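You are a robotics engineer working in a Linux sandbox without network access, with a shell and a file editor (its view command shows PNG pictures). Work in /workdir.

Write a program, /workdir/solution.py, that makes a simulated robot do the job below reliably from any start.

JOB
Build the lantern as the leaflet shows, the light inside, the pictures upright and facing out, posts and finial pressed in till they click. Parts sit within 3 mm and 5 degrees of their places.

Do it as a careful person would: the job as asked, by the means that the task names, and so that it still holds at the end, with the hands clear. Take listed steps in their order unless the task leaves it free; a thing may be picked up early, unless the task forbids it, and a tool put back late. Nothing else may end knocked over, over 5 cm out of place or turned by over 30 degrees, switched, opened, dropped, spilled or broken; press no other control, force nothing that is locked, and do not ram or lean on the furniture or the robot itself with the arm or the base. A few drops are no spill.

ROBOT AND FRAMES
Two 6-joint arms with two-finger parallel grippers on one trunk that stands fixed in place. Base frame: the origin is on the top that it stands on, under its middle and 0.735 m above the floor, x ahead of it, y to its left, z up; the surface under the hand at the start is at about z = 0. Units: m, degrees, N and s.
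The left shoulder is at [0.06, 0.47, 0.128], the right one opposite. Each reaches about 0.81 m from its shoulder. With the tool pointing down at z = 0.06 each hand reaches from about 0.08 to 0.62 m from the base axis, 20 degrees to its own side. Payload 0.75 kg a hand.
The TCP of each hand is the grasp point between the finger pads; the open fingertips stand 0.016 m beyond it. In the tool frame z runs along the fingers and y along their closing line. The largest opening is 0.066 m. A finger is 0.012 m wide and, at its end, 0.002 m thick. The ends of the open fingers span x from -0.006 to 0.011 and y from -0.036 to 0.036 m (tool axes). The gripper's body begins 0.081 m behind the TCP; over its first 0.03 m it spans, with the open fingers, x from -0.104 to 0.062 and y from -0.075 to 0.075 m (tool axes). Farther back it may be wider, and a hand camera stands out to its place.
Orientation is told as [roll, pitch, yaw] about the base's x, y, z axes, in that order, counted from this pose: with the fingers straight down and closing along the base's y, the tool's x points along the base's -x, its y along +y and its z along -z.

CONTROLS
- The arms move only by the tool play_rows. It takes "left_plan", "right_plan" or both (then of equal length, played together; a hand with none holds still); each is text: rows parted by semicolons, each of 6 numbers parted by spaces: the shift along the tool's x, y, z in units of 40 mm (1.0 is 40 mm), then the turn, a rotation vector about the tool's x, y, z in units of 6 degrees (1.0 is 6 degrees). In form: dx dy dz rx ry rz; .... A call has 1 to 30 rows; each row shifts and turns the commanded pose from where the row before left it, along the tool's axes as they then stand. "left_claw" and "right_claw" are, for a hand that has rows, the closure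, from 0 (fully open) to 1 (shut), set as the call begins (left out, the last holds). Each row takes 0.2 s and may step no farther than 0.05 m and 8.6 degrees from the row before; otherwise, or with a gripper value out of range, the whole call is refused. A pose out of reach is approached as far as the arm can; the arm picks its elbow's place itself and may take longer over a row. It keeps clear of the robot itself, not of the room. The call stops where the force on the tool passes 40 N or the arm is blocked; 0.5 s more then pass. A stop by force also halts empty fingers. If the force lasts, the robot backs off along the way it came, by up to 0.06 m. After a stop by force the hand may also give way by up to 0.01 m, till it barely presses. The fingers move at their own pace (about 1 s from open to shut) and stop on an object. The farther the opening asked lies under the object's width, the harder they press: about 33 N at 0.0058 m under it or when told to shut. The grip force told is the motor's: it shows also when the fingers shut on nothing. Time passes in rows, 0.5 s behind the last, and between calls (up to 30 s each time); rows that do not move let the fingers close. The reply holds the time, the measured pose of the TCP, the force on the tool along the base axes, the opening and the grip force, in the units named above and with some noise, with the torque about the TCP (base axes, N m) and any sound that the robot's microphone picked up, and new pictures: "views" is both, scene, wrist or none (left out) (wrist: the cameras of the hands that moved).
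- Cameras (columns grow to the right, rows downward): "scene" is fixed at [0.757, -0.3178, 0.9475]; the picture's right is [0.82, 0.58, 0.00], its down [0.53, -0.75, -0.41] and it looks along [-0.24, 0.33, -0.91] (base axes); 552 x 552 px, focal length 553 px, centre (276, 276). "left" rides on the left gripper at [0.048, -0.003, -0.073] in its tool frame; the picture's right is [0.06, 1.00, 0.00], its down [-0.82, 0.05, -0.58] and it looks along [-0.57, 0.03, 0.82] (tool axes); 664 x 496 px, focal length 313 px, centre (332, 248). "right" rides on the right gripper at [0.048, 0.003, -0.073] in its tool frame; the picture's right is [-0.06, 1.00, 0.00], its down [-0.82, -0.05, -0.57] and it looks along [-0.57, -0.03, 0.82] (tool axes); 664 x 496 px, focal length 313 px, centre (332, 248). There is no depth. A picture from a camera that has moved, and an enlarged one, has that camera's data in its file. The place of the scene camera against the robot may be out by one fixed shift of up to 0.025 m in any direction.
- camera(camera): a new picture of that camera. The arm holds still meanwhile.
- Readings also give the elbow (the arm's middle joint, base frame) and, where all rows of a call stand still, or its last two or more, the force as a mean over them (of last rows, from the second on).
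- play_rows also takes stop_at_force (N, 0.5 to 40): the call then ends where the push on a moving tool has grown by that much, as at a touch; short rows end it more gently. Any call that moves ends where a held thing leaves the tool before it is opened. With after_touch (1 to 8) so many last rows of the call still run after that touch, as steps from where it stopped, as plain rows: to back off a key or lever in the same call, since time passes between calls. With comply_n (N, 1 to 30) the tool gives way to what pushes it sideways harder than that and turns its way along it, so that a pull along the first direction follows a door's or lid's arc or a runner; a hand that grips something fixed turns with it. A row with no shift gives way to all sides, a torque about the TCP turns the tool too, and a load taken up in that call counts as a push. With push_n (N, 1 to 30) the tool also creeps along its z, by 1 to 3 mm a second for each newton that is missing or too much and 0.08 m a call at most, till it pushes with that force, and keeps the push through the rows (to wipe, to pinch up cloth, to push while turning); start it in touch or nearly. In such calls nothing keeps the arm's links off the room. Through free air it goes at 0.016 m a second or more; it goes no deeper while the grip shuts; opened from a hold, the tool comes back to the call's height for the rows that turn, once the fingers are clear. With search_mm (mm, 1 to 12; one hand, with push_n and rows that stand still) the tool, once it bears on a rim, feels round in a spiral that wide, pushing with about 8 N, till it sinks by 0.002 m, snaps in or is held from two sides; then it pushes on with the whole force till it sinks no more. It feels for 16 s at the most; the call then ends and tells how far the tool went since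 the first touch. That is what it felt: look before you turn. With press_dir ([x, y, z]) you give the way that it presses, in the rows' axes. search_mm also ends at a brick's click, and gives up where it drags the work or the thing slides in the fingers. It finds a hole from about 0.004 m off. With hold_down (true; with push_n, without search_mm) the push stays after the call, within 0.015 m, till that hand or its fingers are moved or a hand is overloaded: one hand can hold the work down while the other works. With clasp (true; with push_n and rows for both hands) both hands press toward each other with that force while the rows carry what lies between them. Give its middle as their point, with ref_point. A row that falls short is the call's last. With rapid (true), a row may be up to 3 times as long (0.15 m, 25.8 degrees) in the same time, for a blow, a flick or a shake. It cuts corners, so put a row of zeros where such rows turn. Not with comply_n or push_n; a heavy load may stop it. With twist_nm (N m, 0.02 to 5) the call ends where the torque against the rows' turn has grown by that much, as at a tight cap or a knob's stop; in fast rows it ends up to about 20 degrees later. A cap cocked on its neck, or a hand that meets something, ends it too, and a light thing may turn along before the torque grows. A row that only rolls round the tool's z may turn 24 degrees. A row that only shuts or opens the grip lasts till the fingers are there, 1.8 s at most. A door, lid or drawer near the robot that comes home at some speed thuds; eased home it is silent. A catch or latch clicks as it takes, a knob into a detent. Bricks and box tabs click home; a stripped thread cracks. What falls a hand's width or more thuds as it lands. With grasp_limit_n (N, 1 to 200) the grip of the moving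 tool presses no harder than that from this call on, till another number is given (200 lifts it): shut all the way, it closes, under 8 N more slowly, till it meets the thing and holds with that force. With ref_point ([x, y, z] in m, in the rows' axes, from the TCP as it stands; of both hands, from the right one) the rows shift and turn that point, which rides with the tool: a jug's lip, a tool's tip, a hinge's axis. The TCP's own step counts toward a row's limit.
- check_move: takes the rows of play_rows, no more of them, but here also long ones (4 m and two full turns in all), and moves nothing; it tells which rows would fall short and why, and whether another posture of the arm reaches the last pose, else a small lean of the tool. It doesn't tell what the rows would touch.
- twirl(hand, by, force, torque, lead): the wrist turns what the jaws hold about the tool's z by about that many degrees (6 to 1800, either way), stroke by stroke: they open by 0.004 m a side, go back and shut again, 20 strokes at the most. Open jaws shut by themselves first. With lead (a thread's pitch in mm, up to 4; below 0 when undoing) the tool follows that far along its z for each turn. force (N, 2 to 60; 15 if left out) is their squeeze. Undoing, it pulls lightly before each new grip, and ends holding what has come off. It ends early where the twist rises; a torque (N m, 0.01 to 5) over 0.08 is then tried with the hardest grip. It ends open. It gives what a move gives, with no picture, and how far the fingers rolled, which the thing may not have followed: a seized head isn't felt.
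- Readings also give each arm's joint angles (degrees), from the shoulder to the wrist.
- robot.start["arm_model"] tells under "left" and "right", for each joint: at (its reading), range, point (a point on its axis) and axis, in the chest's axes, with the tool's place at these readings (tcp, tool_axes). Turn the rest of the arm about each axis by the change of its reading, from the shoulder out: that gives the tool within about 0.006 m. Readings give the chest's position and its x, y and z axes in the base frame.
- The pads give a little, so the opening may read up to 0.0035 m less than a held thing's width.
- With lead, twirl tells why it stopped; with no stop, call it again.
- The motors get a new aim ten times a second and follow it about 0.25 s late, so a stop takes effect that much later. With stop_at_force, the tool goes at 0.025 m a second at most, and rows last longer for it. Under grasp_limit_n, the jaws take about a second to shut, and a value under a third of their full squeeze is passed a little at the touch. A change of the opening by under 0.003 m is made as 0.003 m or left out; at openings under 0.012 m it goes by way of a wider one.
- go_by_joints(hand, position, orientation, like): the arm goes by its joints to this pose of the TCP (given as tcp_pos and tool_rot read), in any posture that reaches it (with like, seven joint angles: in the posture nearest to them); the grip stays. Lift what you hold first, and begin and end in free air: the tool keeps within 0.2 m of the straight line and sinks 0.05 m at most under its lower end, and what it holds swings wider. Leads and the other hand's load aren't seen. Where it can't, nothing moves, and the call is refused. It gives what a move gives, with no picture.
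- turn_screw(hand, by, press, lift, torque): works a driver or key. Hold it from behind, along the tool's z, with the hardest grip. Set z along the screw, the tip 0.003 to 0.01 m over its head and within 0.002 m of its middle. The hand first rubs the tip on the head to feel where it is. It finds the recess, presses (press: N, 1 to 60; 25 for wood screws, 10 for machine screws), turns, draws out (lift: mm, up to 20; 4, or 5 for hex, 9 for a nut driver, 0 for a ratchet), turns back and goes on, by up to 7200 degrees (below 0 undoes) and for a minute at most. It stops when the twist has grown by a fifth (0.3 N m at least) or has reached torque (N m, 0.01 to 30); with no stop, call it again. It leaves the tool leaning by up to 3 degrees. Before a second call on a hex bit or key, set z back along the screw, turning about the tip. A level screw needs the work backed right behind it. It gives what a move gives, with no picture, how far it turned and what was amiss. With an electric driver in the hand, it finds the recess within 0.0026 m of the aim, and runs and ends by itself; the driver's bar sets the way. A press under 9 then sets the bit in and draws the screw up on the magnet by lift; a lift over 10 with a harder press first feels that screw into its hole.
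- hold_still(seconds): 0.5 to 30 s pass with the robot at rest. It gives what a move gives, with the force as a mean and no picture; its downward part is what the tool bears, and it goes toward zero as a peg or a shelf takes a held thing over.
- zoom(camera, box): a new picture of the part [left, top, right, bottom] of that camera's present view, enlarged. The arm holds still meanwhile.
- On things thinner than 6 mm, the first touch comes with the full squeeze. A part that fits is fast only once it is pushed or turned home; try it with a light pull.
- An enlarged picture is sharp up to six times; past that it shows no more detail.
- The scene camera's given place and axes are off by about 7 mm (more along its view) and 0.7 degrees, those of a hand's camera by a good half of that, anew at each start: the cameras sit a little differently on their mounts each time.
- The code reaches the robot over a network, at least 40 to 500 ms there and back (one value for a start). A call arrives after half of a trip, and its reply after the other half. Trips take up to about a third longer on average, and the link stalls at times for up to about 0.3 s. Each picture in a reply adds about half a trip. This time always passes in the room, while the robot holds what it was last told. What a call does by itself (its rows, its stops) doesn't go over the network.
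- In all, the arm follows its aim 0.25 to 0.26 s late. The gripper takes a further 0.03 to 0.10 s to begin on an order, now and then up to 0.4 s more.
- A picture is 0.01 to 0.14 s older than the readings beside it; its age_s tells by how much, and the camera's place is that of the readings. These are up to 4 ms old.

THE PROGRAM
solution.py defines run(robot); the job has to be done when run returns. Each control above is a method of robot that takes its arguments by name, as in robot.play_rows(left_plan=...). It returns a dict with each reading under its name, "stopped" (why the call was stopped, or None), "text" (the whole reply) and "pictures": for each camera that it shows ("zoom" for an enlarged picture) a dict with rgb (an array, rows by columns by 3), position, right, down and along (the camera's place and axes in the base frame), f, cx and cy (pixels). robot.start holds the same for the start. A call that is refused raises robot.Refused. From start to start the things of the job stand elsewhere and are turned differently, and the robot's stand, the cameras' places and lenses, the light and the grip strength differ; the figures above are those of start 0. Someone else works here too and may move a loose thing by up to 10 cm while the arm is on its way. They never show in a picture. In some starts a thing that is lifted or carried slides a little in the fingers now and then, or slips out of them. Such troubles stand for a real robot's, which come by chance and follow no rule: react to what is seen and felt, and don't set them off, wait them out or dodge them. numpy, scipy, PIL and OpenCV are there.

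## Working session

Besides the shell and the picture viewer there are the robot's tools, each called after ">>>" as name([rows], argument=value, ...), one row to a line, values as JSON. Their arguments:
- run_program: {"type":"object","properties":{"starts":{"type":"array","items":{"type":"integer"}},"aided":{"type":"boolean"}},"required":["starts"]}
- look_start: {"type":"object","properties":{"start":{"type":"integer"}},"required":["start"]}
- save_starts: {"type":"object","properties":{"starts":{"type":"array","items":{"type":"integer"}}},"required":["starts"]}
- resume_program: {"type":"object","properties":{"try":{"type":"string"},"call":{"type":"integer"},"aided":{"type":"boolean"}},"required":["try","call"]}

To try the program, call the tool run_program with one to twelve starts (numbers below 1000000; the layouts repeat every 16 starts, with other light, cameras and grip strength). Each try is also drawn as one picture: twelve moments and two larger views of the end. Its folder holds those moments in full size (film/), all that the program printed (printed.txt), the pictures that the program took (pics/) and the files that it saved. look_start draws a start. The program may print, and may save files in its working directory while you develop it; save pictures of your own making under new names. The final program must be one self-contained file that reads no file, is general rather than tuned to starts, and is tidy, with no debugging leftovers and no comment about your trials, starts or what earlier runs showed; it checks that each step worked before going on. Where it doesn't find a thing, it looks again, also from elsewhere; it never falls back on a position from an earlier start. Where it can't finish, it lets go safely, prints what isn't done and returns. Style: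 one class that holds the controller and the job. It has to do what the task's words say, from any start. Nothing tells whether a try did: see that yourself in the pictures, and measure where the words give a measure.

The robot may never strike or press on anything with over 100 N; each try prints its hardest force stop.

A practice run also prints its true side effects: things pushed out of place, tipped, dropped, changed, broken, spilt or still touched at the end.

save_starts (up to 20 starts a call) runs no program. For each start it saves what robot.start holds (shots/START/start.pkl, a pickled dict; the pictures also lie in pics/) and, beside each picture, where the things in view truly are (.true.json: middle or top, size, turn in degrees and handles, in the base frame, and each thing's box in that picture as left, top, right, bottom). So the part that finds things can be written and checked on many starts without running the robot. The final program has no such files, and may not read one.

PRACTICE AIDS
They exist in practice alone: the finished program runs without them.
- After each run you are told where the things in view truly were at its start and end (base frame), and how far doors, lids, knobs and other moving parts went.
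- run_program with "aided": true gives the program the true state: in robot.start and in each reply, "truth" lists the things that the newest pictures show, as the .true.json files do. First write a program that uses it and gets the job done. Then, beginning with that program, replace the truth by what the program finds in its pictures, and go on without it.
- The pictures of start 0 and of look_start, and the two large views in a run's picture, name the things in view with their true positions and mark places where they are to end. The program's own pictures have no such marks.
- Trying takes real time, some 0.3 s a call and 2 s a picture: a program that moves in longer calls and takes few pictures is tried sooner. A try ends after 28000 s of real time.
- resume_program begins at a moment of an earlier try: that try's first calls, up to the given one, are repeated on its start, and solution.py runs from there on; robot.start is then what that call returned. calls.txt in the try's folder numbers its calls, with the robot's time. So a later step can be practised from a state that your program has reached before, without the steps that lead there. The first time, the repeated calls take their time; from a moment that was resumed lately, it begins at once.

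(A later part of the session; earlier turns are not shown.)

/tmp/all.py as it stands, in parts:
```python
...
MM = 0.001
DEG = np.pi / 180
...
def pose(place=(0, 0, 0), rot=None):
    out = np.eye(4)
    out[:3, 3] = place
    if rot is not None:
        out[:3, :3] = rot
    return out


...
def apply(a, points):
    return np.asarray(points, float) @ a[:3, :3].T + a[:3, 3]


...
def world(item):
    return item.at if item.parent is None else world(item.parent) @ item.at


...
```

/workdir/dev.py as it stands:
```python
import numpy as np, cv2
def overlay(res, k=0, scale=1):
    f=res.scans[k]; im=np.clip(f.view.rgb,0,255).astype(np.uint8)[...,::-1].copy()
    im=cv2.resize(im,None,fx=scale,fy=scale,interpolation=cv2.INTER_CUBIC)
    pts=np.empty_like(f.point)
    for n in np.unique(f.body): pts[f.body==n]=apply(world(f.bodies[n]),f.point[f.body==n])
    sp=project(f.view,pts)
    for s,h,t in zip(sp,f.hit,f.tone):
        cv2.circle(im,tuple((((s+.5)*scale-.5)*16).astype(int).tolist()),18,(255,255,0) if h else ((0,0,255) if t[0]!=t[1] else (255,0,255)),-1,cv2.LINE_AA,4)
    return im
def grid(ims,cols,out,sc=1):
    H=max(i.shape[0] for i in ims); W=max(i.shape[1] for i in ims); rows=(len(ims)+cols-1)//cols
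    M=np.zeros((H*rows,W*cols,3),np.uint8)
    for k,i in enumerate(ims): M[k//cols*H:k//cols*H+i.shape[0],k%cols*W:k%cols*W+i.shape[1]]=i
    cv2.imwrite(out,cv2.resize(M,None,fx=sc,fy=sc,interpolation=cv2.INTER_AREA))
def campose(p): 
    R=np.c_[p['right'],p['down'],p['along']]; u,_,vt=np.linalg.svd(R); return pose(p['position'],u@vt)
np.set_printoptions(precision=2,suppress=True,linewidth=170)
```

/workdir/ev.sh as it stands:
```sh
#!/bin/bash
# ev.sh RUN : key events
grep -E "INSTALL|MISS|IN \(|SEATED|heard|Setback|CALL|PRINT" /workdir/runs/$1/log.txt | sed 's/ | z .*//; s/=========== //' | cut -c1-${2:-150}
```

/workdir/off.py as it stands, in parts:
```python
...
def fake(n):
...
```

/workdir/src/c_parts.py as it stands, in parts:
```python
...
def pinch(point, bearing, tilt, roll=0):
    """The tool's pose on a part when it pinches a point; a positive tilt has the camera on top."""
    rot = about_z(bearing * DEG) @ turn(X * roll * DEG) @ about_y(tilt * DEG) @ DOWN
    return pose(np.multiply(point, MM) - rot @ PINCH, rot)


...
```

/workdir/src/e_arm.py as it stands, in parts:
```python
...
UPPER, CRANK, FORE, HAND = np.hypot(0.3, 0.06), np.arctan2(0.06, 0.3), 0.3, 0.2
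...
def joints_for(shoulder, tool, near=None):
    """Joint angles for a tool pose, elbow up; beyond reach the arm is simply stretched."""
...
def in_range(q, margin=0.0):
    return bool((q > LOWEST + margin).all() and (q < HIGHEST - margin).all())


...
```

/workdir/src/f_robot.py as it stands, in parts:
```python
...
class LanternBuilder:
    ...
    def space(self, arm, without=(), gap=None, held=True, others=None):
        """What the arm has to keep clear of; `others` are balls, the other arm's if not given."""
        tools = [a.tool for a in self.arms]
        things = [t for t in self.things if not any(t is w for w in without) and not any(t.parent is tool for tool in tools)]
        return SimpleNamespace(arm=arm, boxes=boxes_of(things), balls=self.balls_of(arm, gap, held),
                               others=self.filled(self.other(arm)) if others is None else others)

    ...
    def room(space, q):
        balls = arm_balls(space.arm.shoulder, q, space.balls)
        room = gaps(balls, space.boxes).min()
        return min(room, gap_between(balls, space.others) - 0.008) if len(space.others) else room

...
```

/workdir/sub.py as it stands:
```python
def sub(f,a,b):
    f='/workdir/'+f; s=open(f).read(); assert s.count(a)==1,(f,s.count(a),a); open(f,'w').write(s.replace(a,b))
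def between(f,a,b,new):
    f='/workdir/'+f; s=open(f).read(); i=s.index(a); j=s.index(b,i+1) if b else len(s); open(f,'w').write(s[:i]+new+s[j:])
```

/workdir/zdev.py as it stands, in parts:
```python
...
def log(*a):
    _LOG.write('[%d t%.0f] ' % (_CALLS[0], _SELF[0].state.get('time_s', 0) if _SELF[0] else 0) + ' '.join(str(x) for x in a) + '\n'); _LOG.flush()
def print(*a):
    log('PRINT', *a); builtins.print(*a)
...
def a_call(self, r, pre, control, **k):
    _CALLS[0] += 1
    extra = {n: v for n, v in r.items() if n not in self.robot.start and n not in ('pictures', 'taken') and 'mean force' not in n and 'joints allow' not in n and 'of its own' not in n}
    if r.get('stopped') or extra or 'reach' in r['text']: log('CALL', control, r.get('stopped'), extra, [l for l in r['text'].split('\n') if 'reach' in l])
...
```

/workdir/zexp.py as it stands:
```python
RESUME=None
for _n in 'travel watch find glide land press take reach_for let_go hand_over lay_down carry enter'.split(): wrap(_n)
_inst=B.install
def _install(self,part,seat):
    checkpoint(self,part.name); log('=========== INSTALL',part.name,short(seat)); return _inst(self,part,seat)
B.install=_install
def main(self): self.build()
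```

```bash
cd /workdir && python3 - <<'E'
from sub import *
sub('zdev.py',"and 'of its own' not in n}","and 'of its own' not in n and 'stops so far' not in n}")
sub('ev.sh','log.txt |',"log.txt | grep -v \"None {'stops so far\" |")
E
for s in 0 3 5 6; do echo == $s; ./ev.sh 024_start$s 110 | awk '/INSTALL panel/{p=1} p' | sed 's/^\[\([0-9]*\) t[0-9]*\] */\1 /' | tr '\n' ';' | sed 's/; *\([0-9]*\) INSTALL/\n\1 INSTALL/g' | sed "s/CALL play_rows None {'heard': 'snap'[^;]*/SNAP/g; s/[0-9]* MISS/M/g"; echo; done
```

```text
== 0
235 INSTALL panel [-38.0 0.0 0.0;M (-0.1 0.3 -0.3 | -0.2 -0.1 -0.2);286 IN (0.2 0.3 69.5 | -2.1 0.5 -0.1);294 SEATED True (-0.3 -0.1 0.4 | 0.1 0.2 0.5)
294 INSTALL panel [0.0 38.0 0.0;M (0.2 0.8 -0.5 | 0.4 -0.2 0.1);M (1.3 -0.6 -3.5 | -0.1 -0.4 -0.2);M (-0.0 -0.8 2.7 | -0.3 0.1 -0.1);330 IN (0.3 0.2 69.5 | -2.0 0.1 -0.7);338 SEATED True (0.4 -0.1 0.6 | 0.1 -0.5 0.3)
338 INSTALL panel [-0.0 -38.0 0.0;M (2.3 -1.3 -2.9 | -0.6 -0.4 -0.2);M (0.5 0.6 0.2 | -0.1 0.1 -0.3);372 IN (-0.1 -0.2 68.0 | 2.0 0.2 0.4);380 SEATED True (-0.3 0.3 0.2 | -0.1 0.3 -0.1)
380 INSTALL panel [38.0 0.0 0.0;M (-0.3 0.9 -1.2 | 0.7 0.0 -0.2);M (-0.2 -0.9 -0.3 | -0.3 0.1 -0.0);M (1.2 0.8 -5.3 | 0.3 0.1 0.4);M (-0.2 -0.2 1.6 | -0.1 -0.1 -0.3);415 IN (-0.6 0.3 70.9 | -2.0 -0.2 -0.4);423 SEATED True (-0.4 -0.1 0.2 | 0.1 0.2 -0.1)
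423 INSTALL roof [0.0 0.0 80.0;M (0.4 0.5 -3.4 | -0.1 -0.3 -0.0);M (-0.3 0.3 -1.3 | -0.1 -0.1 -0.0);456 IN (-0.3 -0.6 -0.1 | 0.1 -0.0 -0.2);462 SEATED True (-0.2 -0.6 -0.2 | -0.1 -0.1 -0.1)
462 INSTALL finial [0.0 0.0 117.3;465 PRINT Setback: the finial is not where it was.
470 INSTALL finial [0.0 0.0 117.3;M (0.1 -0.6 0.4 | -0.2 0.0 0.2);M (0.5 -0.3 -1.1 | -0.1 0.1 -0.0);502 IN (0.1 0.1 1.8 | -0.0 -0.9 0.3);509 CALL play_rows stopped in row 3 (left hand): the force on the tool passed its limit at 42 N (the re;510 PRINT Setback: the left arm was stopped: stopped in row 3 (left hand): the force on the tool passed
510 INSTALL finial [0.0 0.0 117.3;M (-0.1 0.8 -0.5 | 0.1 -0.0 0.1);M (-0.3 1.7 -4.4 | 0.0 -0.2 0.3);M (-0.0 -0.1 0.6 | 0.2 0.2 -0.2);532 IN (-0.2 0.1 1.7 | 0.2 -0.4 0.1);546 SEATED True (-0.0 0.1 1.8 | 0.2 -0.2 -0.0);546 PRINT Setback: the finial has not clicked.
546 INSTALL finial [0.0 0.0 117.3;M (-0.2 -0.6 -1.4 | 0.1 -0.0 0.0);M (0.1 0.1 -0.9 | -0.2 0.0 -0.2);581 IN (-0.2 -0.1 2.1 | 0.5 0.3 0.4);583 SNAP;590 SEATED True (0.1 0.1 0.7 | -0.2 -0.4 -0.0);592 PRINT real 1527 s, cpu 125 s;
== 3
232 INSTALL panel [-38.0 0.0 0.0;M (-0.8 0.7 0.6 | 0.2 -0.1 0.2);M (-0.1 -0.6 -0.6 | -0.0 0.0 0.0);287 IN (-0.1 -0.7 72.0 | -1.8 0.1 -0.0);295 SEATED True (0.3 -0.0 0.3 | 0.2 -0.2 -0.1)
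295 INSTALL panel [-0.0 -38.0 0.0;M (-0.2 1.5 -3.2 | 0.2 0.5 -0.1);M (-0.1 0.5 0.6 | -0.1 -0.0 0.1);349 IN (-0.3 0.6 68.8 | 2.0 -0.1 0.1);357 SEATED True (0.1 -0.2 0.3 | 0.2 -0.2 0.0)
357 INSTALL panel [38.0 0.0 0.0;M (-1.8 1.3 -5.3 | 0.4 0.3 -0.1);M (0.4 0.7 -2.5 | 0.1 0.1 -0.3);M (-1.1 0.3 -0.0 | -0.0 0.3 -0.1);394 IN (-0.3 -0.6 71.6 | -2.3 0.0 -0.7);402 SEATED True (-0.6 -0.0 0.2 | 0.1 0.3 0.1)
402 INSTALL panel [0.0 38.0 0.0;M (0.1 0.1 -2.8 | 0.1 0.2 0.2);M (-0.2 -0.6 1.4 | -0.1 0.3 -0.2);435 IN (-0.6 -0.7 72.4 | -2.2 0.2 0.0);443 SEATED True (-0.1 -0.3 0.3 | 0.1 0.1 0.1)
443 INSTALL roof [0.0 0.0 80.0;M (0.9 -0.7 -1.3 | -0.1 0.1 0.0);M (0.0 -0.8 -1.1 | -0.1 0.1 0.1);476 IN (-0.5 -0.1 0.5 | 0.1 0.2 0.0);482 SEATED True (-0.4 -0.6 0.1 | 0.1 0.1 0.1)
482 INSTALL finial [0.0 0.0 117.3;M (-1.2 0.3 -4.8 | -0.5 0.2 0.2);M (-0.0 -0.5 -0.3 | 0.1 -0.2 -0.2);519 IN (0.0 -0.3 2.8 | -0.3 0.3 -0.4);526 CALL play_rows stopped in row 3 (left hand): the force on the tool passed its limit at 41 N (the re;527 PRINT Setback: the left arm was stopped: stopped in row 3 (left hand): the force on the tool passed
527 INSTALL finial [0.0 0.0 117.3;M (0.9 0.5 -1.7 | -0.2 0.5 -0.3);M (0.8 0.4 1.0 | 0.0 0.0 0.1);M (-0.2 -0.0 -0.9 | 0.1 0.1 0.3);549 IN (0.1 -0.1 3.6 | -0.0 -0.7 0.0);563 SEATED True (0.0 -0.1 1.8 | 0.3 0.3 0.0);563 PRINT Setback: the finial has not clicked.
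563 INSTALL finial [0.0 0.0 117.3;M (-1.9 1.4 -2.1 | -0.0 1.0 0.7);M (-0.6 1.0 -1.5 | -0.2 0.3 0.2);M (-1.1 -0.0 0.5 | -0.1 0.3 -0.0);604 IN (0.1 0.2 1.9 | 0.2 0.3 0.4);606 SNAP;613 SEATED True (0.1 -0.1 0.8 | -0.0 -0.3 -0.0);615 PRINT real 1739 s, cpu 121 s;
== 5
246 INSTALL panel [0.0 38.0 0.0;M (-0.4 0.0 0.4 | -0.2 0.1 -0.2);315 IN (-0.2 -0.0 70.0 | -2.3 0.1 -0.9);323 SEATED True (-0.5 -0.2 0.4 | 0.0 0.3 -0.1)
323 INSTALL panel [-38.0 0.0 0.0;M (0.7 -1.0 -1.4 | -0.1 -0.0 0.1);M (-0.3 -0.2 -0.1 | -0.0 0.0 -0.0);376 IN (0.2 0.1 68.4 | -2.1 -0.1 0.2);384 SEATED True (-0.4 0.0 0.5 | 0.0 0.1 0.2)
384 INSTALL panel [-0.0 -38.0 0.0;M (0.2 -1.0 -0.7 | -0.1 -0.1 -0.7);M (0.7 0.2 0.4 | -0.1 0.2 -0.3);413 IN (-0.1 0.2 69.6 | 1.9 -0.0 0.5);421 SEATED True (0.4 -0.1 0.3 | 0.2 -0.7 0.1)
421 INSTALL panel [38.0 0.0 0.0;M (0.1 -1.4 0.2 | 0.1 -0.4 0.1);M (-0.0 -0.7 -0.4 | -0.0 0.1 -0.1);449 IN (-0.6 0.0 68.1 | 2.3 -0.1 0.1);457 SEATED True (-0.4 -0.0 0.3 | -0.1 0.1 -0.0)
457 INSTALL roof [0.0 0.0 80.0;M (0.2 1.4 -1.8 | 0.1 -0.0 -0.1);M (0.3 -0.5 -1.9 | 0.1 0.1 -0.1);487 IN (-0.3 0.5 0.1 | 0.0 0.2 -0.1);493 SEATED True (-0.2 0.5 0.1 | 0.0 0.2 -0.1)
493 INSTALL finial [0.0 0.0 117.3;493 PRINT Setback: no grip brings the finial to its place.
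493 INSTALL finial [0.0 0.0 117.3;493 PRINT Setback: no grip brings the finial to its place.
493 INSTALL finial [0.0 0.0 117.3;493 PRINT Setback: no grip brings the finial to its place.
493 INSTALL finial [0.0 0.0 117.3;493 PRINT Setback: no grip brings the finial to its place.;493 PRINT RuntimeError: the finial could not be put in;493 PRINT real 1080 s, cpu 114 s;
== 6
245 INSTALL panel [-0.0 -38.0 0.0;M (0.7 0.9 1.2 | 0.2 -0.0 0.1);M (-0.3 -0.8 -4.3 | -0.2 -0.1 0.0);M (0.1 -0.5 -0.3 | -0.2 -0.0 0.1);302 IN (-0.2 0.6 71.6 | 1.8 -0.0 0.4);310 SEATED True (-0.1 -0.2 0.4 | 0.1 0.1 -0.1)
310 INSTALL panel [38.0 0.0 0.0;M (0.3 -0.1 2.5 | -0.3 -0.2 -0.4);M (-0.6 -0.0 0.4 | 0.1 0.1 -0.0);343 IN (-0.1 -0.5 70.5 | -2.2 0.2 -0.8);351 SEATED True (0.1 -0.3 0.4 | 0.1 0.0 0.0)
351 INSTALL panel [0.0 38.0 0.0;M (-1.1 0.3 2.1 | 0.1 0.3 -0.1);M (0.5 0.6 -0.2 | -0.1 -0.1 0.0);383 IN (0.2 -0.1 67.4 | -2.0 0.3 -0.8);391 SEATED True (0.0 0.1 0.4 | -0.1 -0.3 -0.0)
391 INSTALL panel [-38.0 0.0 0.0;M (0.8 0.7 0.6 | 0.3 0.2 -0.0);M (0.3 -0.2 0.4 | -0.2 0.1 -0.1);467 IN (0.7 -0.0 69.0 | 2.5 -0.0 0.1);475 SEATED True (-0.3 0.0 0.3 | -0.0 0.2 0.0)
475 INSTALL roof [0.0 0.0 80.0;M (-1.5 0.2 4.3 | 0.1 0.2 0.1);M (0.1 -0.1 -0.3 | 0.2 -0.3 -0.4);511 IN (0.1 -0.8 1.3 | -0.4 -0.8 -0.0);517 SEATED True (0.1 -0.7 0.0 | 0.0 -0.1 0.0)
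517 INSTALL finial [0.0 0.0 117.3;M (-0.5 0.2 -0.2 | 0.3 -0.1 -0.1);M (0.1 -0.3 0.8 | -0.0 -0.2 -0.1);550 IN (-0.1 0.2 3.3 | 0.2 -0.7 0.2);564 SEATED True (0.2 0.0 1.7 | -0.3 -0.4 -0.0);564 PRINT Setback: the finial has not clicked.
564 INSTALL finial [0.0 0.0 117.3;577 PRINT Setback: the fingers missed the finial.
577 INSTALL finial [0.0 0.0 117.3;577 PRINT Setback: the left arm has no clear way.
577 INSTALL finial [0.0 0.0 117.3;M (1.0 -0.4 -1.6 | 0.1 -0.4 0.0);M (-0.2 -0.5 0.1 | -0.2 -0.0 0.2);611 IN (-0.0 0.3 2.0 | 0.0 -0.5 -0.0);625 SEATED True (0.1 -0.1 1.9 | 0.0 0.2 0.0);625 PRINT Setback: the finial has not clicked.;625 PRINT RuntimeError: the finial could not be put in;625 PRINT real 1598 s, cpu 134 s;
```

```bash
cd /workdir && awk '/INSTALL finial/{p=1} p' runs/024_start0/log.txt | grep -v "stops so far" | cut -c1-190 | head -75; sed -n '503,510p' runs/024_start0/calls.txt | cut -c1-300
```

```text
[462 t773] =========== INSTALL finial [0.0 0.0 117.3 | z 0.00 0.00 1.00 y 0.00 1.00 0.00]
[462 t773] > take left finial [-11.7 3.1 9.0 | z 0.84 -0.22 -0.50 y -0.26 -0.97 -0.00]
[462 t773] > reach_for left finial [-11.7 3.1 9.0 | z 0.84 -0.22 -0.50 y -0.26 -0.97 -0.00]
[462 t773] > travel left [493.1 246.1 61.9 | z -0.27 0.05 -0.96 y -0.89 -0.39 0.23] left_claw=0.3636
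[463 t784]   drive left 29 rows; miss deg [-0.08  0.13  0.23  0.18  0.28 -0.24] mm [-1.9  0.9 -1.8] q [ -26.   43.   58.   -2.   97. -141.] F [ 5.7 -3.1  3.9]
[465 t784] measure #100 left:0.77/117 scene:0.85/175
[465 t784]      left moved (-0.6 0.1 -1.9 | -0.1 0.3 -0.1) sd (0.3 0.4 0.6 | 0.4 0.2 0.1)
[465 t784]      finial moved (-2.3 -0.8 0.9 | -0.1 -0.8 -1.6) sd (1.2 0.8 1.5 | 2.4 1.5 2.4) sup 0.12/59 [475.5 249.4 10.1 | z 0.42 -0.83 0.36 y 0.89 0.46 0.02]
[465 t784] PRINT Setback: the finial is not where it was.
[465 t784] > travel left [359.8 470.0 258.1 | z 0.00 0.00 -1.00 y 0.00 1.00 0.00]
[466 t792]   drive left 28 rows; miss deg [ 0.09  0.18 -0.17  0.2   0.05  0.31] mm [ 0.8  1.1 -0. ] q [ -1. -10.  96.   2.  96.  -3.] F [ 9.1 -1.6  4.7]
[466 t792] > travel right [360.2 -470.0 258.1 | z 0.00 0.00 -1.00 y 0.00 1.00 0.00]
[467 t798]   drive right 27 rows; miss deg [ 0.16 -0.26 -0.05 -0.2   0.03  0.54] mm [-0.5  0.2  1.6] q [ -1. -12.  97.   1.  94.   2.] F [9.2 1.5 3.9]
[469 t798] > find finial [ns,ns]
[470 t798] recognise #101 finial [0.52 0.26 0.02] 1.00 [514.1 272.2 10.4 | z 0.54 -0.84 0.01 y 0.84 0.54 -0.01]
[470 t798] < find True
[470 t798] CHECKPOINT finial 470
[470 t798] =========== INSTALL finial [0.0 0.0 117.3 | z 0.00 0.00 1.00 y 0.00 1.00 0.00]
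[470 t798] > take left finial [-12.4 0.0 4.6 | z 0.98 -0.00 -0.17 y -0.00 -1.00 -0.00]
[470 t798] > reach_for left finial [-12.4 0.0 4.6 | z 0.98 -0.00 -0.17 y -0.00 -1.00 -0.00]
[470 t798] > travel left [520.7 263.3 62.4 | z -0.10 0.13 -0.99 y -0.84 -0.54 0.01] left_claw=0.3636
[471 t808]   drive left 27 rows; miss deg [ 0.01  0.18 -0.51  0.07  0.4   0.18] mm [ 0.7 -0.   1.1] q [ -27.   41.   59.    6.   90. -152.] F [-11.8   7.   -1.2]
[473 t808] measure #102 left:0.98/115 scene:1.00/158
[473 t808]      left moved (0.6 -0.7 0.3 | 0.0 -0.2 0.1) sd (0.3 0.3 0.6 | 0.3 0.2 0.1)
[473 t808]      finial moved (-0.1 0.1 -0.5 | -0.1 -0.0 0.1) sd (0.3 0.5 0.9 | 1.3 0.9 0.7) sup 0.97/75 [514.0 272.4 10.0 | z 0.55 -0.84 0.01 y 0.84 0.55 -0.01]
[473 t808] > glide left [518.0 266.9 36.2 | z -0.10 0.13 -0.99 y -0.84 -0.55 0.01]
[474 t812]   drive left 6 rows; miss deg [-0.01 -0.12 -0.19 -0.03  0.16 -0.14] mm [ 0.4 -0.4  1.9] q [ -26.   41.   64.    6.   85. -152.] F [ 2.1 -1.6  3.7]
[475 t812] measure #103 left:1.00/97
[475 t812]      left moved (-0.7 -0.1 -0.3 | 0.2 0.1 -0.2) sd (0.5 0.2 0.6 | 0.3 0.3 0.2)
[475 t812]      finial moved (0.0 -0.1 -0.4 | -0.0 -0.0 -0.1) sd (0.5 0.4 0.6 | 0.8 0.5 0.8) sup 1.00/44 [514.0 272.3 9.5 | z 0.54 -0.84 0.01 y 0.84 0.54 -0.01]
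[475 t812] > glide left [516.6 268.6 22.0 | z -0.10 0.13 -0.99 y -0.84 -0.54 0.01]
[476 t814]   drive left 5 rows; miss deg [-0.03  0.02 -0.17 -0.04  0.26 -0.08] mm [-0.2 -0.3  0.7] q [ -26.   42.   66.    6.   82. -152.] F [ 1.8 -2.1  2.8]
[478 t817]   claw left 0.0 -> 16.5 32.4
[478 t817] > glide left [515.8 268.2 56.8 | z -0.10 0.13 -0.99 y -0.84 -0.55 0.02] step=0.008
[479 t819]   drive left 8 rows; miss deg [-0.   -0.31  0.47 -0.14 -0.26  0.31] mm [-1.  -0.1  0.4] q [ -26.   40.   63.    6.   87. -152.] F [-2.1  1.  -6.4]
[481 t819] measure #104 left:0.97/110 scene:1.00/89
[481 t819]      left moved (-0.0 0.1 0.8 | -0.0 -0.1 -0.0) sd (0.3 0.2 0.5 | 0.2 0.2 0.1)
[481 t819]      finial moved (0.3 -0.1 0.6 | -0.0 -0.1 -0.1) sd (0.3 0.2 0.6 | 0.1 1.2 0.6) sup 0.99/58 [512.3 271.6 45.1 | z 0.54 -0.84 0.01 y 0.84 0.54 -0.01]
[481 t819] > carry left [0.0 0.0 117.3 | z -0.00 -0.00 1.00 y 0.99 -0.13 -0.00]
[481 t819] > watch right [457.  -74.6 155.2] [[458.6 -61.8 183.6 | z -0.13 -0.98 -0.17 y -0.99 0.13 -0.00],[458.6 -61.8 159.6 | z -0.13 -0.98 -0.17 y -0.99 0.13 -0.00],[463.8 -22.8 166.6 | z
[481 t819] > travel right [360.6 -106.2 227.5 | z 0.72 0.19 -0.67 y -0.26 0.97 0.00]
[482 t828]   drive right 28 rows; miss deg [ 0.31  0.37  0.12 -0.29  0.16  0.44] mm [-1.3  1.1 -3.4] q [ 64.   1. 102. -44.  51.  72.] F [1.2 0.4 2.6]
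[484 t830] measure #105 right:0.85/253
[484 t830]      left moved (0.0 0.1 0.1 | 0.0 -0.0 0.0) sd (0.4 0.7 0.6 | 0.2 0.2 0.1)
[484 t830]      right moved (0.5 -0.0 0.1 | 0.0 0.1 0.1) sd (0.5 0.6 0.3 | 0.1 0.1 0.1)
[484 t830]      base moved (-0.2 0.1 0.0 | 0.0 -0.0 -0.2) sd (0.4 0.4 0.1 | 0.1 0.0 0.2) sup 0.00/0 [457.2 -74.5 28.9 | z -0.00 -0.00 1.00 y -0.00 1.00 0.00]
[484 t830] > travel left [458.6 -61.8 183.6 | z -0.13 -0.98 -0.17 y -0.99 0.13 -0.00]
[485 t836]   drive left 24 rows; miss deg [-0.03 -0.32  0.33  0.44 -0.04 -0.34] mm [-1.1  0.7  0.1] q [-39.  45.  60. -85.  59. -81.] F [ 0.8 -1.1  3.6]
[488 t836] measure #106 left:0.72/119 right:0.58/154 scene:0.98/280
[488 t836]      left moved (0.4 0.0 -0.4 | 0.2 0.3 0.1) sd (0.1 0.3 0.2 | 0.1 0.1 0.1)
[488 t836]      right moved (0.2 -0.2 0.2 | 0.0 -0.0 -0.0) sd (0.3 0.3 0.2 | 0.1 0.1 0.1)
[488 t836]      base moved (-0.2 0.0 0.0 | 0.0 -0.0 -0.0) sd (0.1 0.3 0.1 | 0.0 0.0 0.1) sup 0.87/23 [457.0 -74.4 29.0 | z -0.00 -0.00 1.00 y -0.00 1.00 0.00]
[488 t836]      finial moved (0.0 0.1 0.6 | -0.0 -0.3 -0.0) sd (0.1 0.2 0.2 | 0.1 0.6 0.6) sup 0.89/127 [456.1 -74.5 178.8 | z 0.00 -0.01 1.00 y 0.99 -0.12 -0.01]
[488 t836] > enter left [[0.0 0.0 130.3 | z -0.00 -0.00 1.00 y 0.99 -0.13 -0.00],[0.0 0.0 128.3 | z -0.00 -0.00 1.00 y 0.99 -0.13 -0.00],[0.0 0.0 126.3 | z -0.00 -0.00 1.00 y 0.99 -0.13 -0.0
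[488 t836] > land left [458.4 -61.1 163.6 | z -0.13 -0.98 -0.17 y -0.99 0.13 -0.00]
[489 t841]   drive left 10 rows; miss deg [-0.07 -0.17  0.33 -0.06 -0.13 -0.04] mm [-0.8 -0.  -0.2] q [-39.  47.  62. -88.  59. -77.] F [ 1.3 -0.6  3.2]
[492 t841] measure #107 left:0.76/108 right:0.72/209 scene:0.98/324
[492 t841]      left moved (0.1 -0.0 0.7 | 0.0 0.0 0.0) sd (0.1 0.2 0.1 | 0.1 0.1 0.1)
[492 t841]      right moved (0.1 -0.1 -0.0 | -0.0 -0.0 0.0) sd (0.3 0.2 0.2 | 0.0 0.0 0.0)
[492 t841]      base moved (0.1 -0.1 0.0 | -0.0 -0.0 -0.0) sd (0.1 0.2 0.1 | 0.0 0.0 0.1) sup 0.87/31 [457.1 -74.5 29.0 | z -0.00 -0.00 1.00 y -0.00 1.00 0.00]
[492 t841]      finial moved (-0.0 -0.0 0.0 | 0.0 0.1 0.0) sd (0.1 0.2 0.2 | 0.1 0.6 0.6) sup 0.88/126 [455.9 -74.6 159.7 | z -0.00 -0.00 1.00 y 0.99 -0.13 -0.00]
[492 t841]    MISS (0.1 -0.6 0.4 | -0.2 0.0 0.2)
[492 t841] > land left [458.4 -61.1 163.7 | z -0.13 -0.98 -0.17 y -0.99 0.14 -0.00]
[493 t846]   drive left 10 rows; miss deg [-0.08  0.13 -0.07 -0.05 -0.1  -0.02] mm [-0.2 -0.8 -1. ] q [-39.  47.  61. -88.  59. -77.] F [-3.   2.   2.6]
[496 t846] measure #108 left:0.76/114 right:0.71/208 scene:0.98/324
[496 t846]      left moved (-0.1 0.2 -0.1 | 0.1 -0.0 -0.0) sd (0.1 0.2 0.1 | 0.1 0.1 0.1)
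[496 t846]      right moved (0.1 0.0 0.2 | 0.0 -0.0 0.0) sd (0.2 0.2 0.1 | 0.0 0.0 0.0)
[496 t846]      base moved (0.0 -0.1 0.0 | -0.0 -0.0 0.0) sd (0.1 0.2 0.1 | 0.0 0.0 0.1) sup 0.92/37 [457.1 -74.6 29.0 | z -0.00 -0.00 1.00 y -0.00 1.00 0.00]
[496 t846]      finial moved (-0.0 0.0 -0.0 | 0.0 0.0 0.0) sd (0.2 0.2 0.2 | 0.1 0.6 0.6) sup 0.88/124 [456.3 -75.1 158.2 | z -0.00 -0.00 1.00 y 0.99 -0.13 0.00]
[496 t846]    MISS (0.5 -0.3 -1.1 | -0.1 0.1 -0.0)
[496 t846] > land left [458.4 -61.2 163.7 | z -0.13 -0.98 -0.17 y -0.99 0.13 -0.00] [[458.4 -61.2 161.7 | z -0.13 -0.98 -0.17 y -0.99 0.13 -0.00],[458.4 -61.2 159.7 | z -0.13 -0.98 -0.17 y -
[497 t853]   drive left 17 rows; miss deg [-0.01 -0.17  0.19 -0.59 -0.03  0.59] mm [ 0.1 -0.1  2.3] q [-39.  48.  62. -89.  59. -74.] F [ 0.9 -2.7  4. ]
[497 t853] > press left [2]
[502 t856] measure #109 left:0.83/102 right:0.74/172 scene:0.98/330
[502 t856]      left moved (-0.1 -0.1 0.6 | -0.1 -0.1 -0.0) sd (0.1 0.2 0.1 | 0.1 0.1 0.1)
503 859.5 s play_rows
504 860.9 s play_rows
505 862.5 s play_rows
506 864.0 s play_rows
507 865.4 s play_rows
508 866.8 s play_rows
509 868.5 s play_rows
510 869.6 s go_by_joints
```

```bash
cd /workdir && cat > drift.py <<'E'
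import re,sys
for r in sys.argv[1:]:
    last=None; act=''; out=[]; part=''
    for l in open('runs/%s/log.txt'%r):
        m=re.search(r'INSTALL (\w+)',l)
        if m: part=m.group(1)
        m=re.search(r'> (press|let_go|land|glide)',l)
        if m and m.group(1) not in act: act+=m.group(1)+','
        m=re.search(r'base moved \((\S+) (\S+) \S+ \| \S+ \S+ (\S+)\)',l)
        if m:
            d=[float(x) for x in m.groups()]
            if (d[0]**2+d[1]**2)**.5>.7 or abs(d[2])>.7: out.append('%s %s %s%s'%(l.split()[0][1:],part,act,d))
            act=''
    print(r,'; '.join(out))
E
python3 drift.py 024_start{0,3,5,6}; python3 - <<'E'
import json
print(open('/workdir/start0/pics/000_scene.json').read()[:600])
E
ls start0 start0/pics runs/024_start0 runs/024_start0/film
```

```text
024_start0 53 puck land,press,[0.5, 1.0, 0.0]; 59 puck let_go,glide,[-3.7, 0.8, -0.2]; 95 post land,press,[-1.3, -1.3, 0.3]; 106 post press,let_go,glide,[-0.8, -1.3, 0.4]; 144 post land,press,[-1.6, -1.5, -1.4]; 153 post press,let_go,glide,[-1.8, -0.7, -0.7]; 171 post [-0.9, -0.4, 0.1]; 193 post press,let_go,glide,[-1.9, -1.8, 0.6]; 235 post press,let_go,glide,[-1.9, -1.4, -0.1]; 330 panel land,[0.2, 1.0, 0.8]; 338 panel glide,let_go,[0.1, 0.8, 0.4]; 514 finial press,[0.8, -1.0, 0.1]; 546 finial press,let_go,glide,[1.3, -1.3, 0.2]; 581 finial land,press,[-0.2, 1.0, -0.0]; 590 finial press,let_go,glide,[-0.7, -0.9, 0.0]
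024_start3 102 post press,let_go,glide,[-1.4, -1.6, 0.0]; 394 panel land,[0.5, 1.0, 0.9]; 443 panel glide,let_go,[0.8, 0.1, -0.6]; 519 finial land,press,[-0.1, -1.0, 0.1]; 531 finial press,[-2.1, 1.3, -0.1]; 549 finial land,press,[1.0, -0.6, 0.1]; 563 finial press,let_go,glide,[-2.8, 2.5, -0.1]; 613 finial press,let_go,glide,[-0.4, -0.7, 0.1]
024_start5 111 post press,let_go,glide,[-0.5, -0.5, 0.1]; 315 panel land,[-0.8, 0.7, 0.9]; 384 panel glide,let_go,[-0.3, 0.7, -0.7]; 413 panel land,[-0.9, -0.7, -0.9]
024_start6 100 post press,let_go,glide,[-0.8, -1.0, 0.2]; 152 post press,let_go,glide,[-0.5, -0.7, -0.5]; 193 post press,let_go,glide,[-2.3, -1.5, 1.1]; 236 post land,press,[-0.8, -0.7, -0.1]; 245 post press,let_go,glide,[-3.3, -3.1, 0.3]; 302 panel land,[-0.7, -0.6, -0.7]; 310 panel glide,let_go,[0.7, -0.3, 0.4]; 343 panel land,[0.5, 1.3, 1.2]; 383 panel land,[-0.8, 0.6, 0.6]; 564 finial press,let_go,glide,[0.7, -0.7, 0.2]; 625 finial press,let_go,glide,[-2.5, 2.6, 0.4]
{"position": [0.757, -0.3178, 0.9475], "right": [0.8174, 0.5761, 0.0], "down": [0.5257, -0.7459, -0.409], "along": [-0.2356, 0.3343, -0.9125], "f": 553.4, "cx": 276.0, "cy": 276.0, "age_s": 0.079}
runs/024_start0:
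arms.pkl
calls.txt
ck
film
film.png
log.txt
ov
pics
printed.txt
solution.py

runs/024_start0/film:
00_0s.png
01_39s.png
02_69s.png
03_115s.png
04_168s.png
05_247s.png
06_311s.png
07_441s.png
08_616s.png
09_808s.png
10_898s.png
11_1019s.png

start0:
pics

start0/pics:
000_left.json
000_left.png
000_right.json
000_right.png
000_scene.json
000_scene.png
```

View /workdir/start0/pics/000_scene.png

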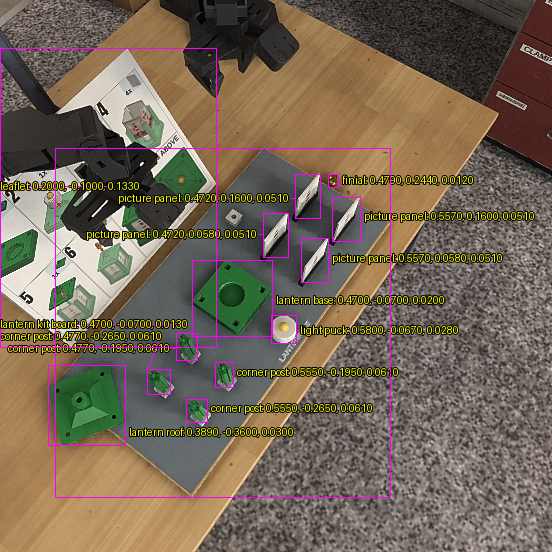

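```bash
cd /workdir && cat > t9.py <<'E'
exec(open('off.py').read())
for n in range(16):
    s=fake(n); b=s.board.at[:3,3]
    f=lambda p:'%4d %4d z%2d'%tuple((apply(p.at,p.middle)-[b[0],b[1],0])*1000)
    print(n,'y0 %.2f'%b[1],'| puck',f(s.puck),'tilt %d'%np.degrees(np.arccos(s.puck.at[2,2])),'| roof',f(s.roof),'| finial',f(s.finial),'axis',s.finial.at[:3,2].round(2),'| leaflet',(s.leaflet.at[:2,3]*1000).round())
E
python3 t9.py
```

```text
0 y0 -0.07 | puck  109    3 z39 tilt 0 | roof  -80 -290 z20 | finial    8  314 z12 axis [-0.9   0.24  0.37] | leaflet [-174.  -30.]
1 y0 -0.12 | puck  177  161 z28 tilt 0 | roof  -89 -195 z20 | finial  -38  -97 z20 axis [0.54 0.84 0.  ] | leaflet [-189.   13.]
2 y0 -0.07 | puck  171   38 z33 tilt 18 | roof  -89 -195 z20 | finial -132  159 z20 axis [0.96 0.28 0.  ] | leaflet [-209.   -7.]
3 y0 -0.07 | puck  122    2 z39 tilt 0 | roof   28 -291 z20 | finial  -77  294 z20 axis [-0.74 -0.67  0.  ] | leaflet [-201.  -17.]
4 y0 -0.02 | puck  125   22 z39 tilt 0 | roof  -17 -292 z20 | finial  -79  -39 z20 axis [0.42 0.91 0.  ] | leaflet [-195.    0.]
5 y0 -0.12 | puck -136  -96 z39 tilt 0 | roof  -89 -195 z20 | finial -148  157 z20 axis [-0.8 -0.6  0. ] | leaflet [-201.   19.]
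6 y0 0.03 | puck   68 -289 z39 tilt 0 | roof  -96 -128 z20 | finial  130  187 z20 axis [-0.91  0.42  0.  ] | leaflet [-198.  -23.]
7 y0 -0.07 | puck  171 -169 z33 tilt 18 | roof  -93 -161 z20 | finial   -8  324 z 9 axis [-0.59  0.81  0.  ] | leaflet [-190.   -3.]
8 y0 -0.07 | puck   52 -285 z39 tilt 0 | roof  -89 -195 z20 | finial  -48  -79 z20 axis [ 0.99 -0.14  0.  ] | leaflet [-213.    9.]
9 y0 -0.07 | puck -110   73 z39 tilt 0 | roof   73 -275 z20 | finial  181  191 z 9 axis [-0.1  -0.99  0.  ] | leaflet [-181.   25.]
10 y0 -0.07 | puck -113   61 z39 tilt 0 | roof   -1 -289 z20 | finial  170   15 z 9 axis [-0.87 -0.5   0.  ] | leaflet [-196.   23.]
11 y0 -0.02 | puck  136  120 z39 tilt 0 | roof  -81 -161 z20 | finial  -76  283 z20 axis [0.91 0.42 0.  ] | leaflet [-210.  -14.]
12 y0 -0.07 | puck  -93  179 z39 tilt 0 | roof    9 -294 z20 | finial  139  180 z20 axis [ 0.96 -0.28  0.  ] | leaflet [-188.   11.]
13 y0 -0.07 | puck  111   -8 z39 tilt 0 | roof  -95 -153 z20 | finial   56  177 z20 axis [0.98 0.21 0.  ] | leaflet [-195.  -17.]
14 y0 -0.07 | puck  -70  190 z39 tilt 0 | roof -107 -181 z20 | finial   34  311 z10 axis [-0.94 -0.07 -0.34] | leaflet [-188.   -6.]
15 y0 -0.07 | puck  165   42 z33 tilt 26 | roof   52 -282 z20 | finial   91  294 z20 axis [ 0.42 -0.91  0.  ] | leaflet [-197.   -2.]
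```

```bash
cd /workdir && cat > t10.py <<'E'
exec(open('off.py').read())
s=fake(1); part=s.puck; at=world(part)
for name,zp,gap,rolls in (('body',19,.066,(0,)),('body',19,.054,(0,-6,6,-12,12)),('flame',25.5,.03,(0,-12,12,-24,24))):
  for arm in s.arms:
    sp=s.space(arm,without=[part],gap=gap,held=False,others=[]); res=[]
    for b in range(0,360,4):
      for tilt in range(-90,91,4):
        for roll in rolls:
          T=pose(at[:3,3])@pinch((0,0,zp),b,tilt,roll)
          w=np.linalg.norm(T[:3,3]-HAND*T[:3,2]-arm.shoulder)
          if w>.6025: continue
          q=joints_for(arm.shoulder,T)
          if not in_range(q): continue
          res.append((s.room(sp,q)/MM,w*1000,b,tilt,roll,*(q/DEG)))
    res.sort(reverse=True); print(name,gap,arm.name); print(np.array(res[:4]).round(1))
E
python3 t10.py
```

```text
body 0.066 left
[[ -2.5 591.7 316.  -42.    0.  -34.3  61.4  36.2  -9.9  41.2  14.7]
 [ -3.6 593.7 312.  -42.    0.  -33.4  62.4  34.4 -14.3  43.1  21.5]
 [ -4.3 596.6 308.  -42.    0.  -32.5  63.8  31.5 -18.2  45.8  27.6]
 [ -4.5 578.9 320.  -46.    0.  -35.2  57.7  45.7  -6.8  31.    9.2]]
body 0.066 right
[]
body 0.054 left
[[  2.7 597.9 316.  -42.  -12.  -31.2  64.9  30.  -24.   47.3  18.6]
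 [  1.4 593.8 320.  -42.  -12.  -32.   62.8  34.3 -20.9  43.5  13.4]
 [  0.3 594.6 316.  -42.   -6.  -32.7  62.9  33.5 -17.3  44.   17.2]
 [ -0.9 592.  320.  -42.   -6.  -33.6  61.7  35.9 -13.2  41.5  10.7]]
body 0.054 right
[]
flame 0.03 left
[[  9.3 593.3 316.  -46.  -24.  -28.3  63.8  34.7 -41.   45.3  25.4]
 [  9.2 598.8 320.  -42.  -24.  -29.   65.8  29.  -34.1  49.2  15.9]
 [  7.6 598.4 316.  -42.  -12.  -31.2  64.6  29.4 -23.7  48.2  18.1]
 [  6.  586.8 320.  -46.  -24.  -29.2  61.   40.2 -39.8  40.1  22.6]]
flame 0.03 right
[]
```

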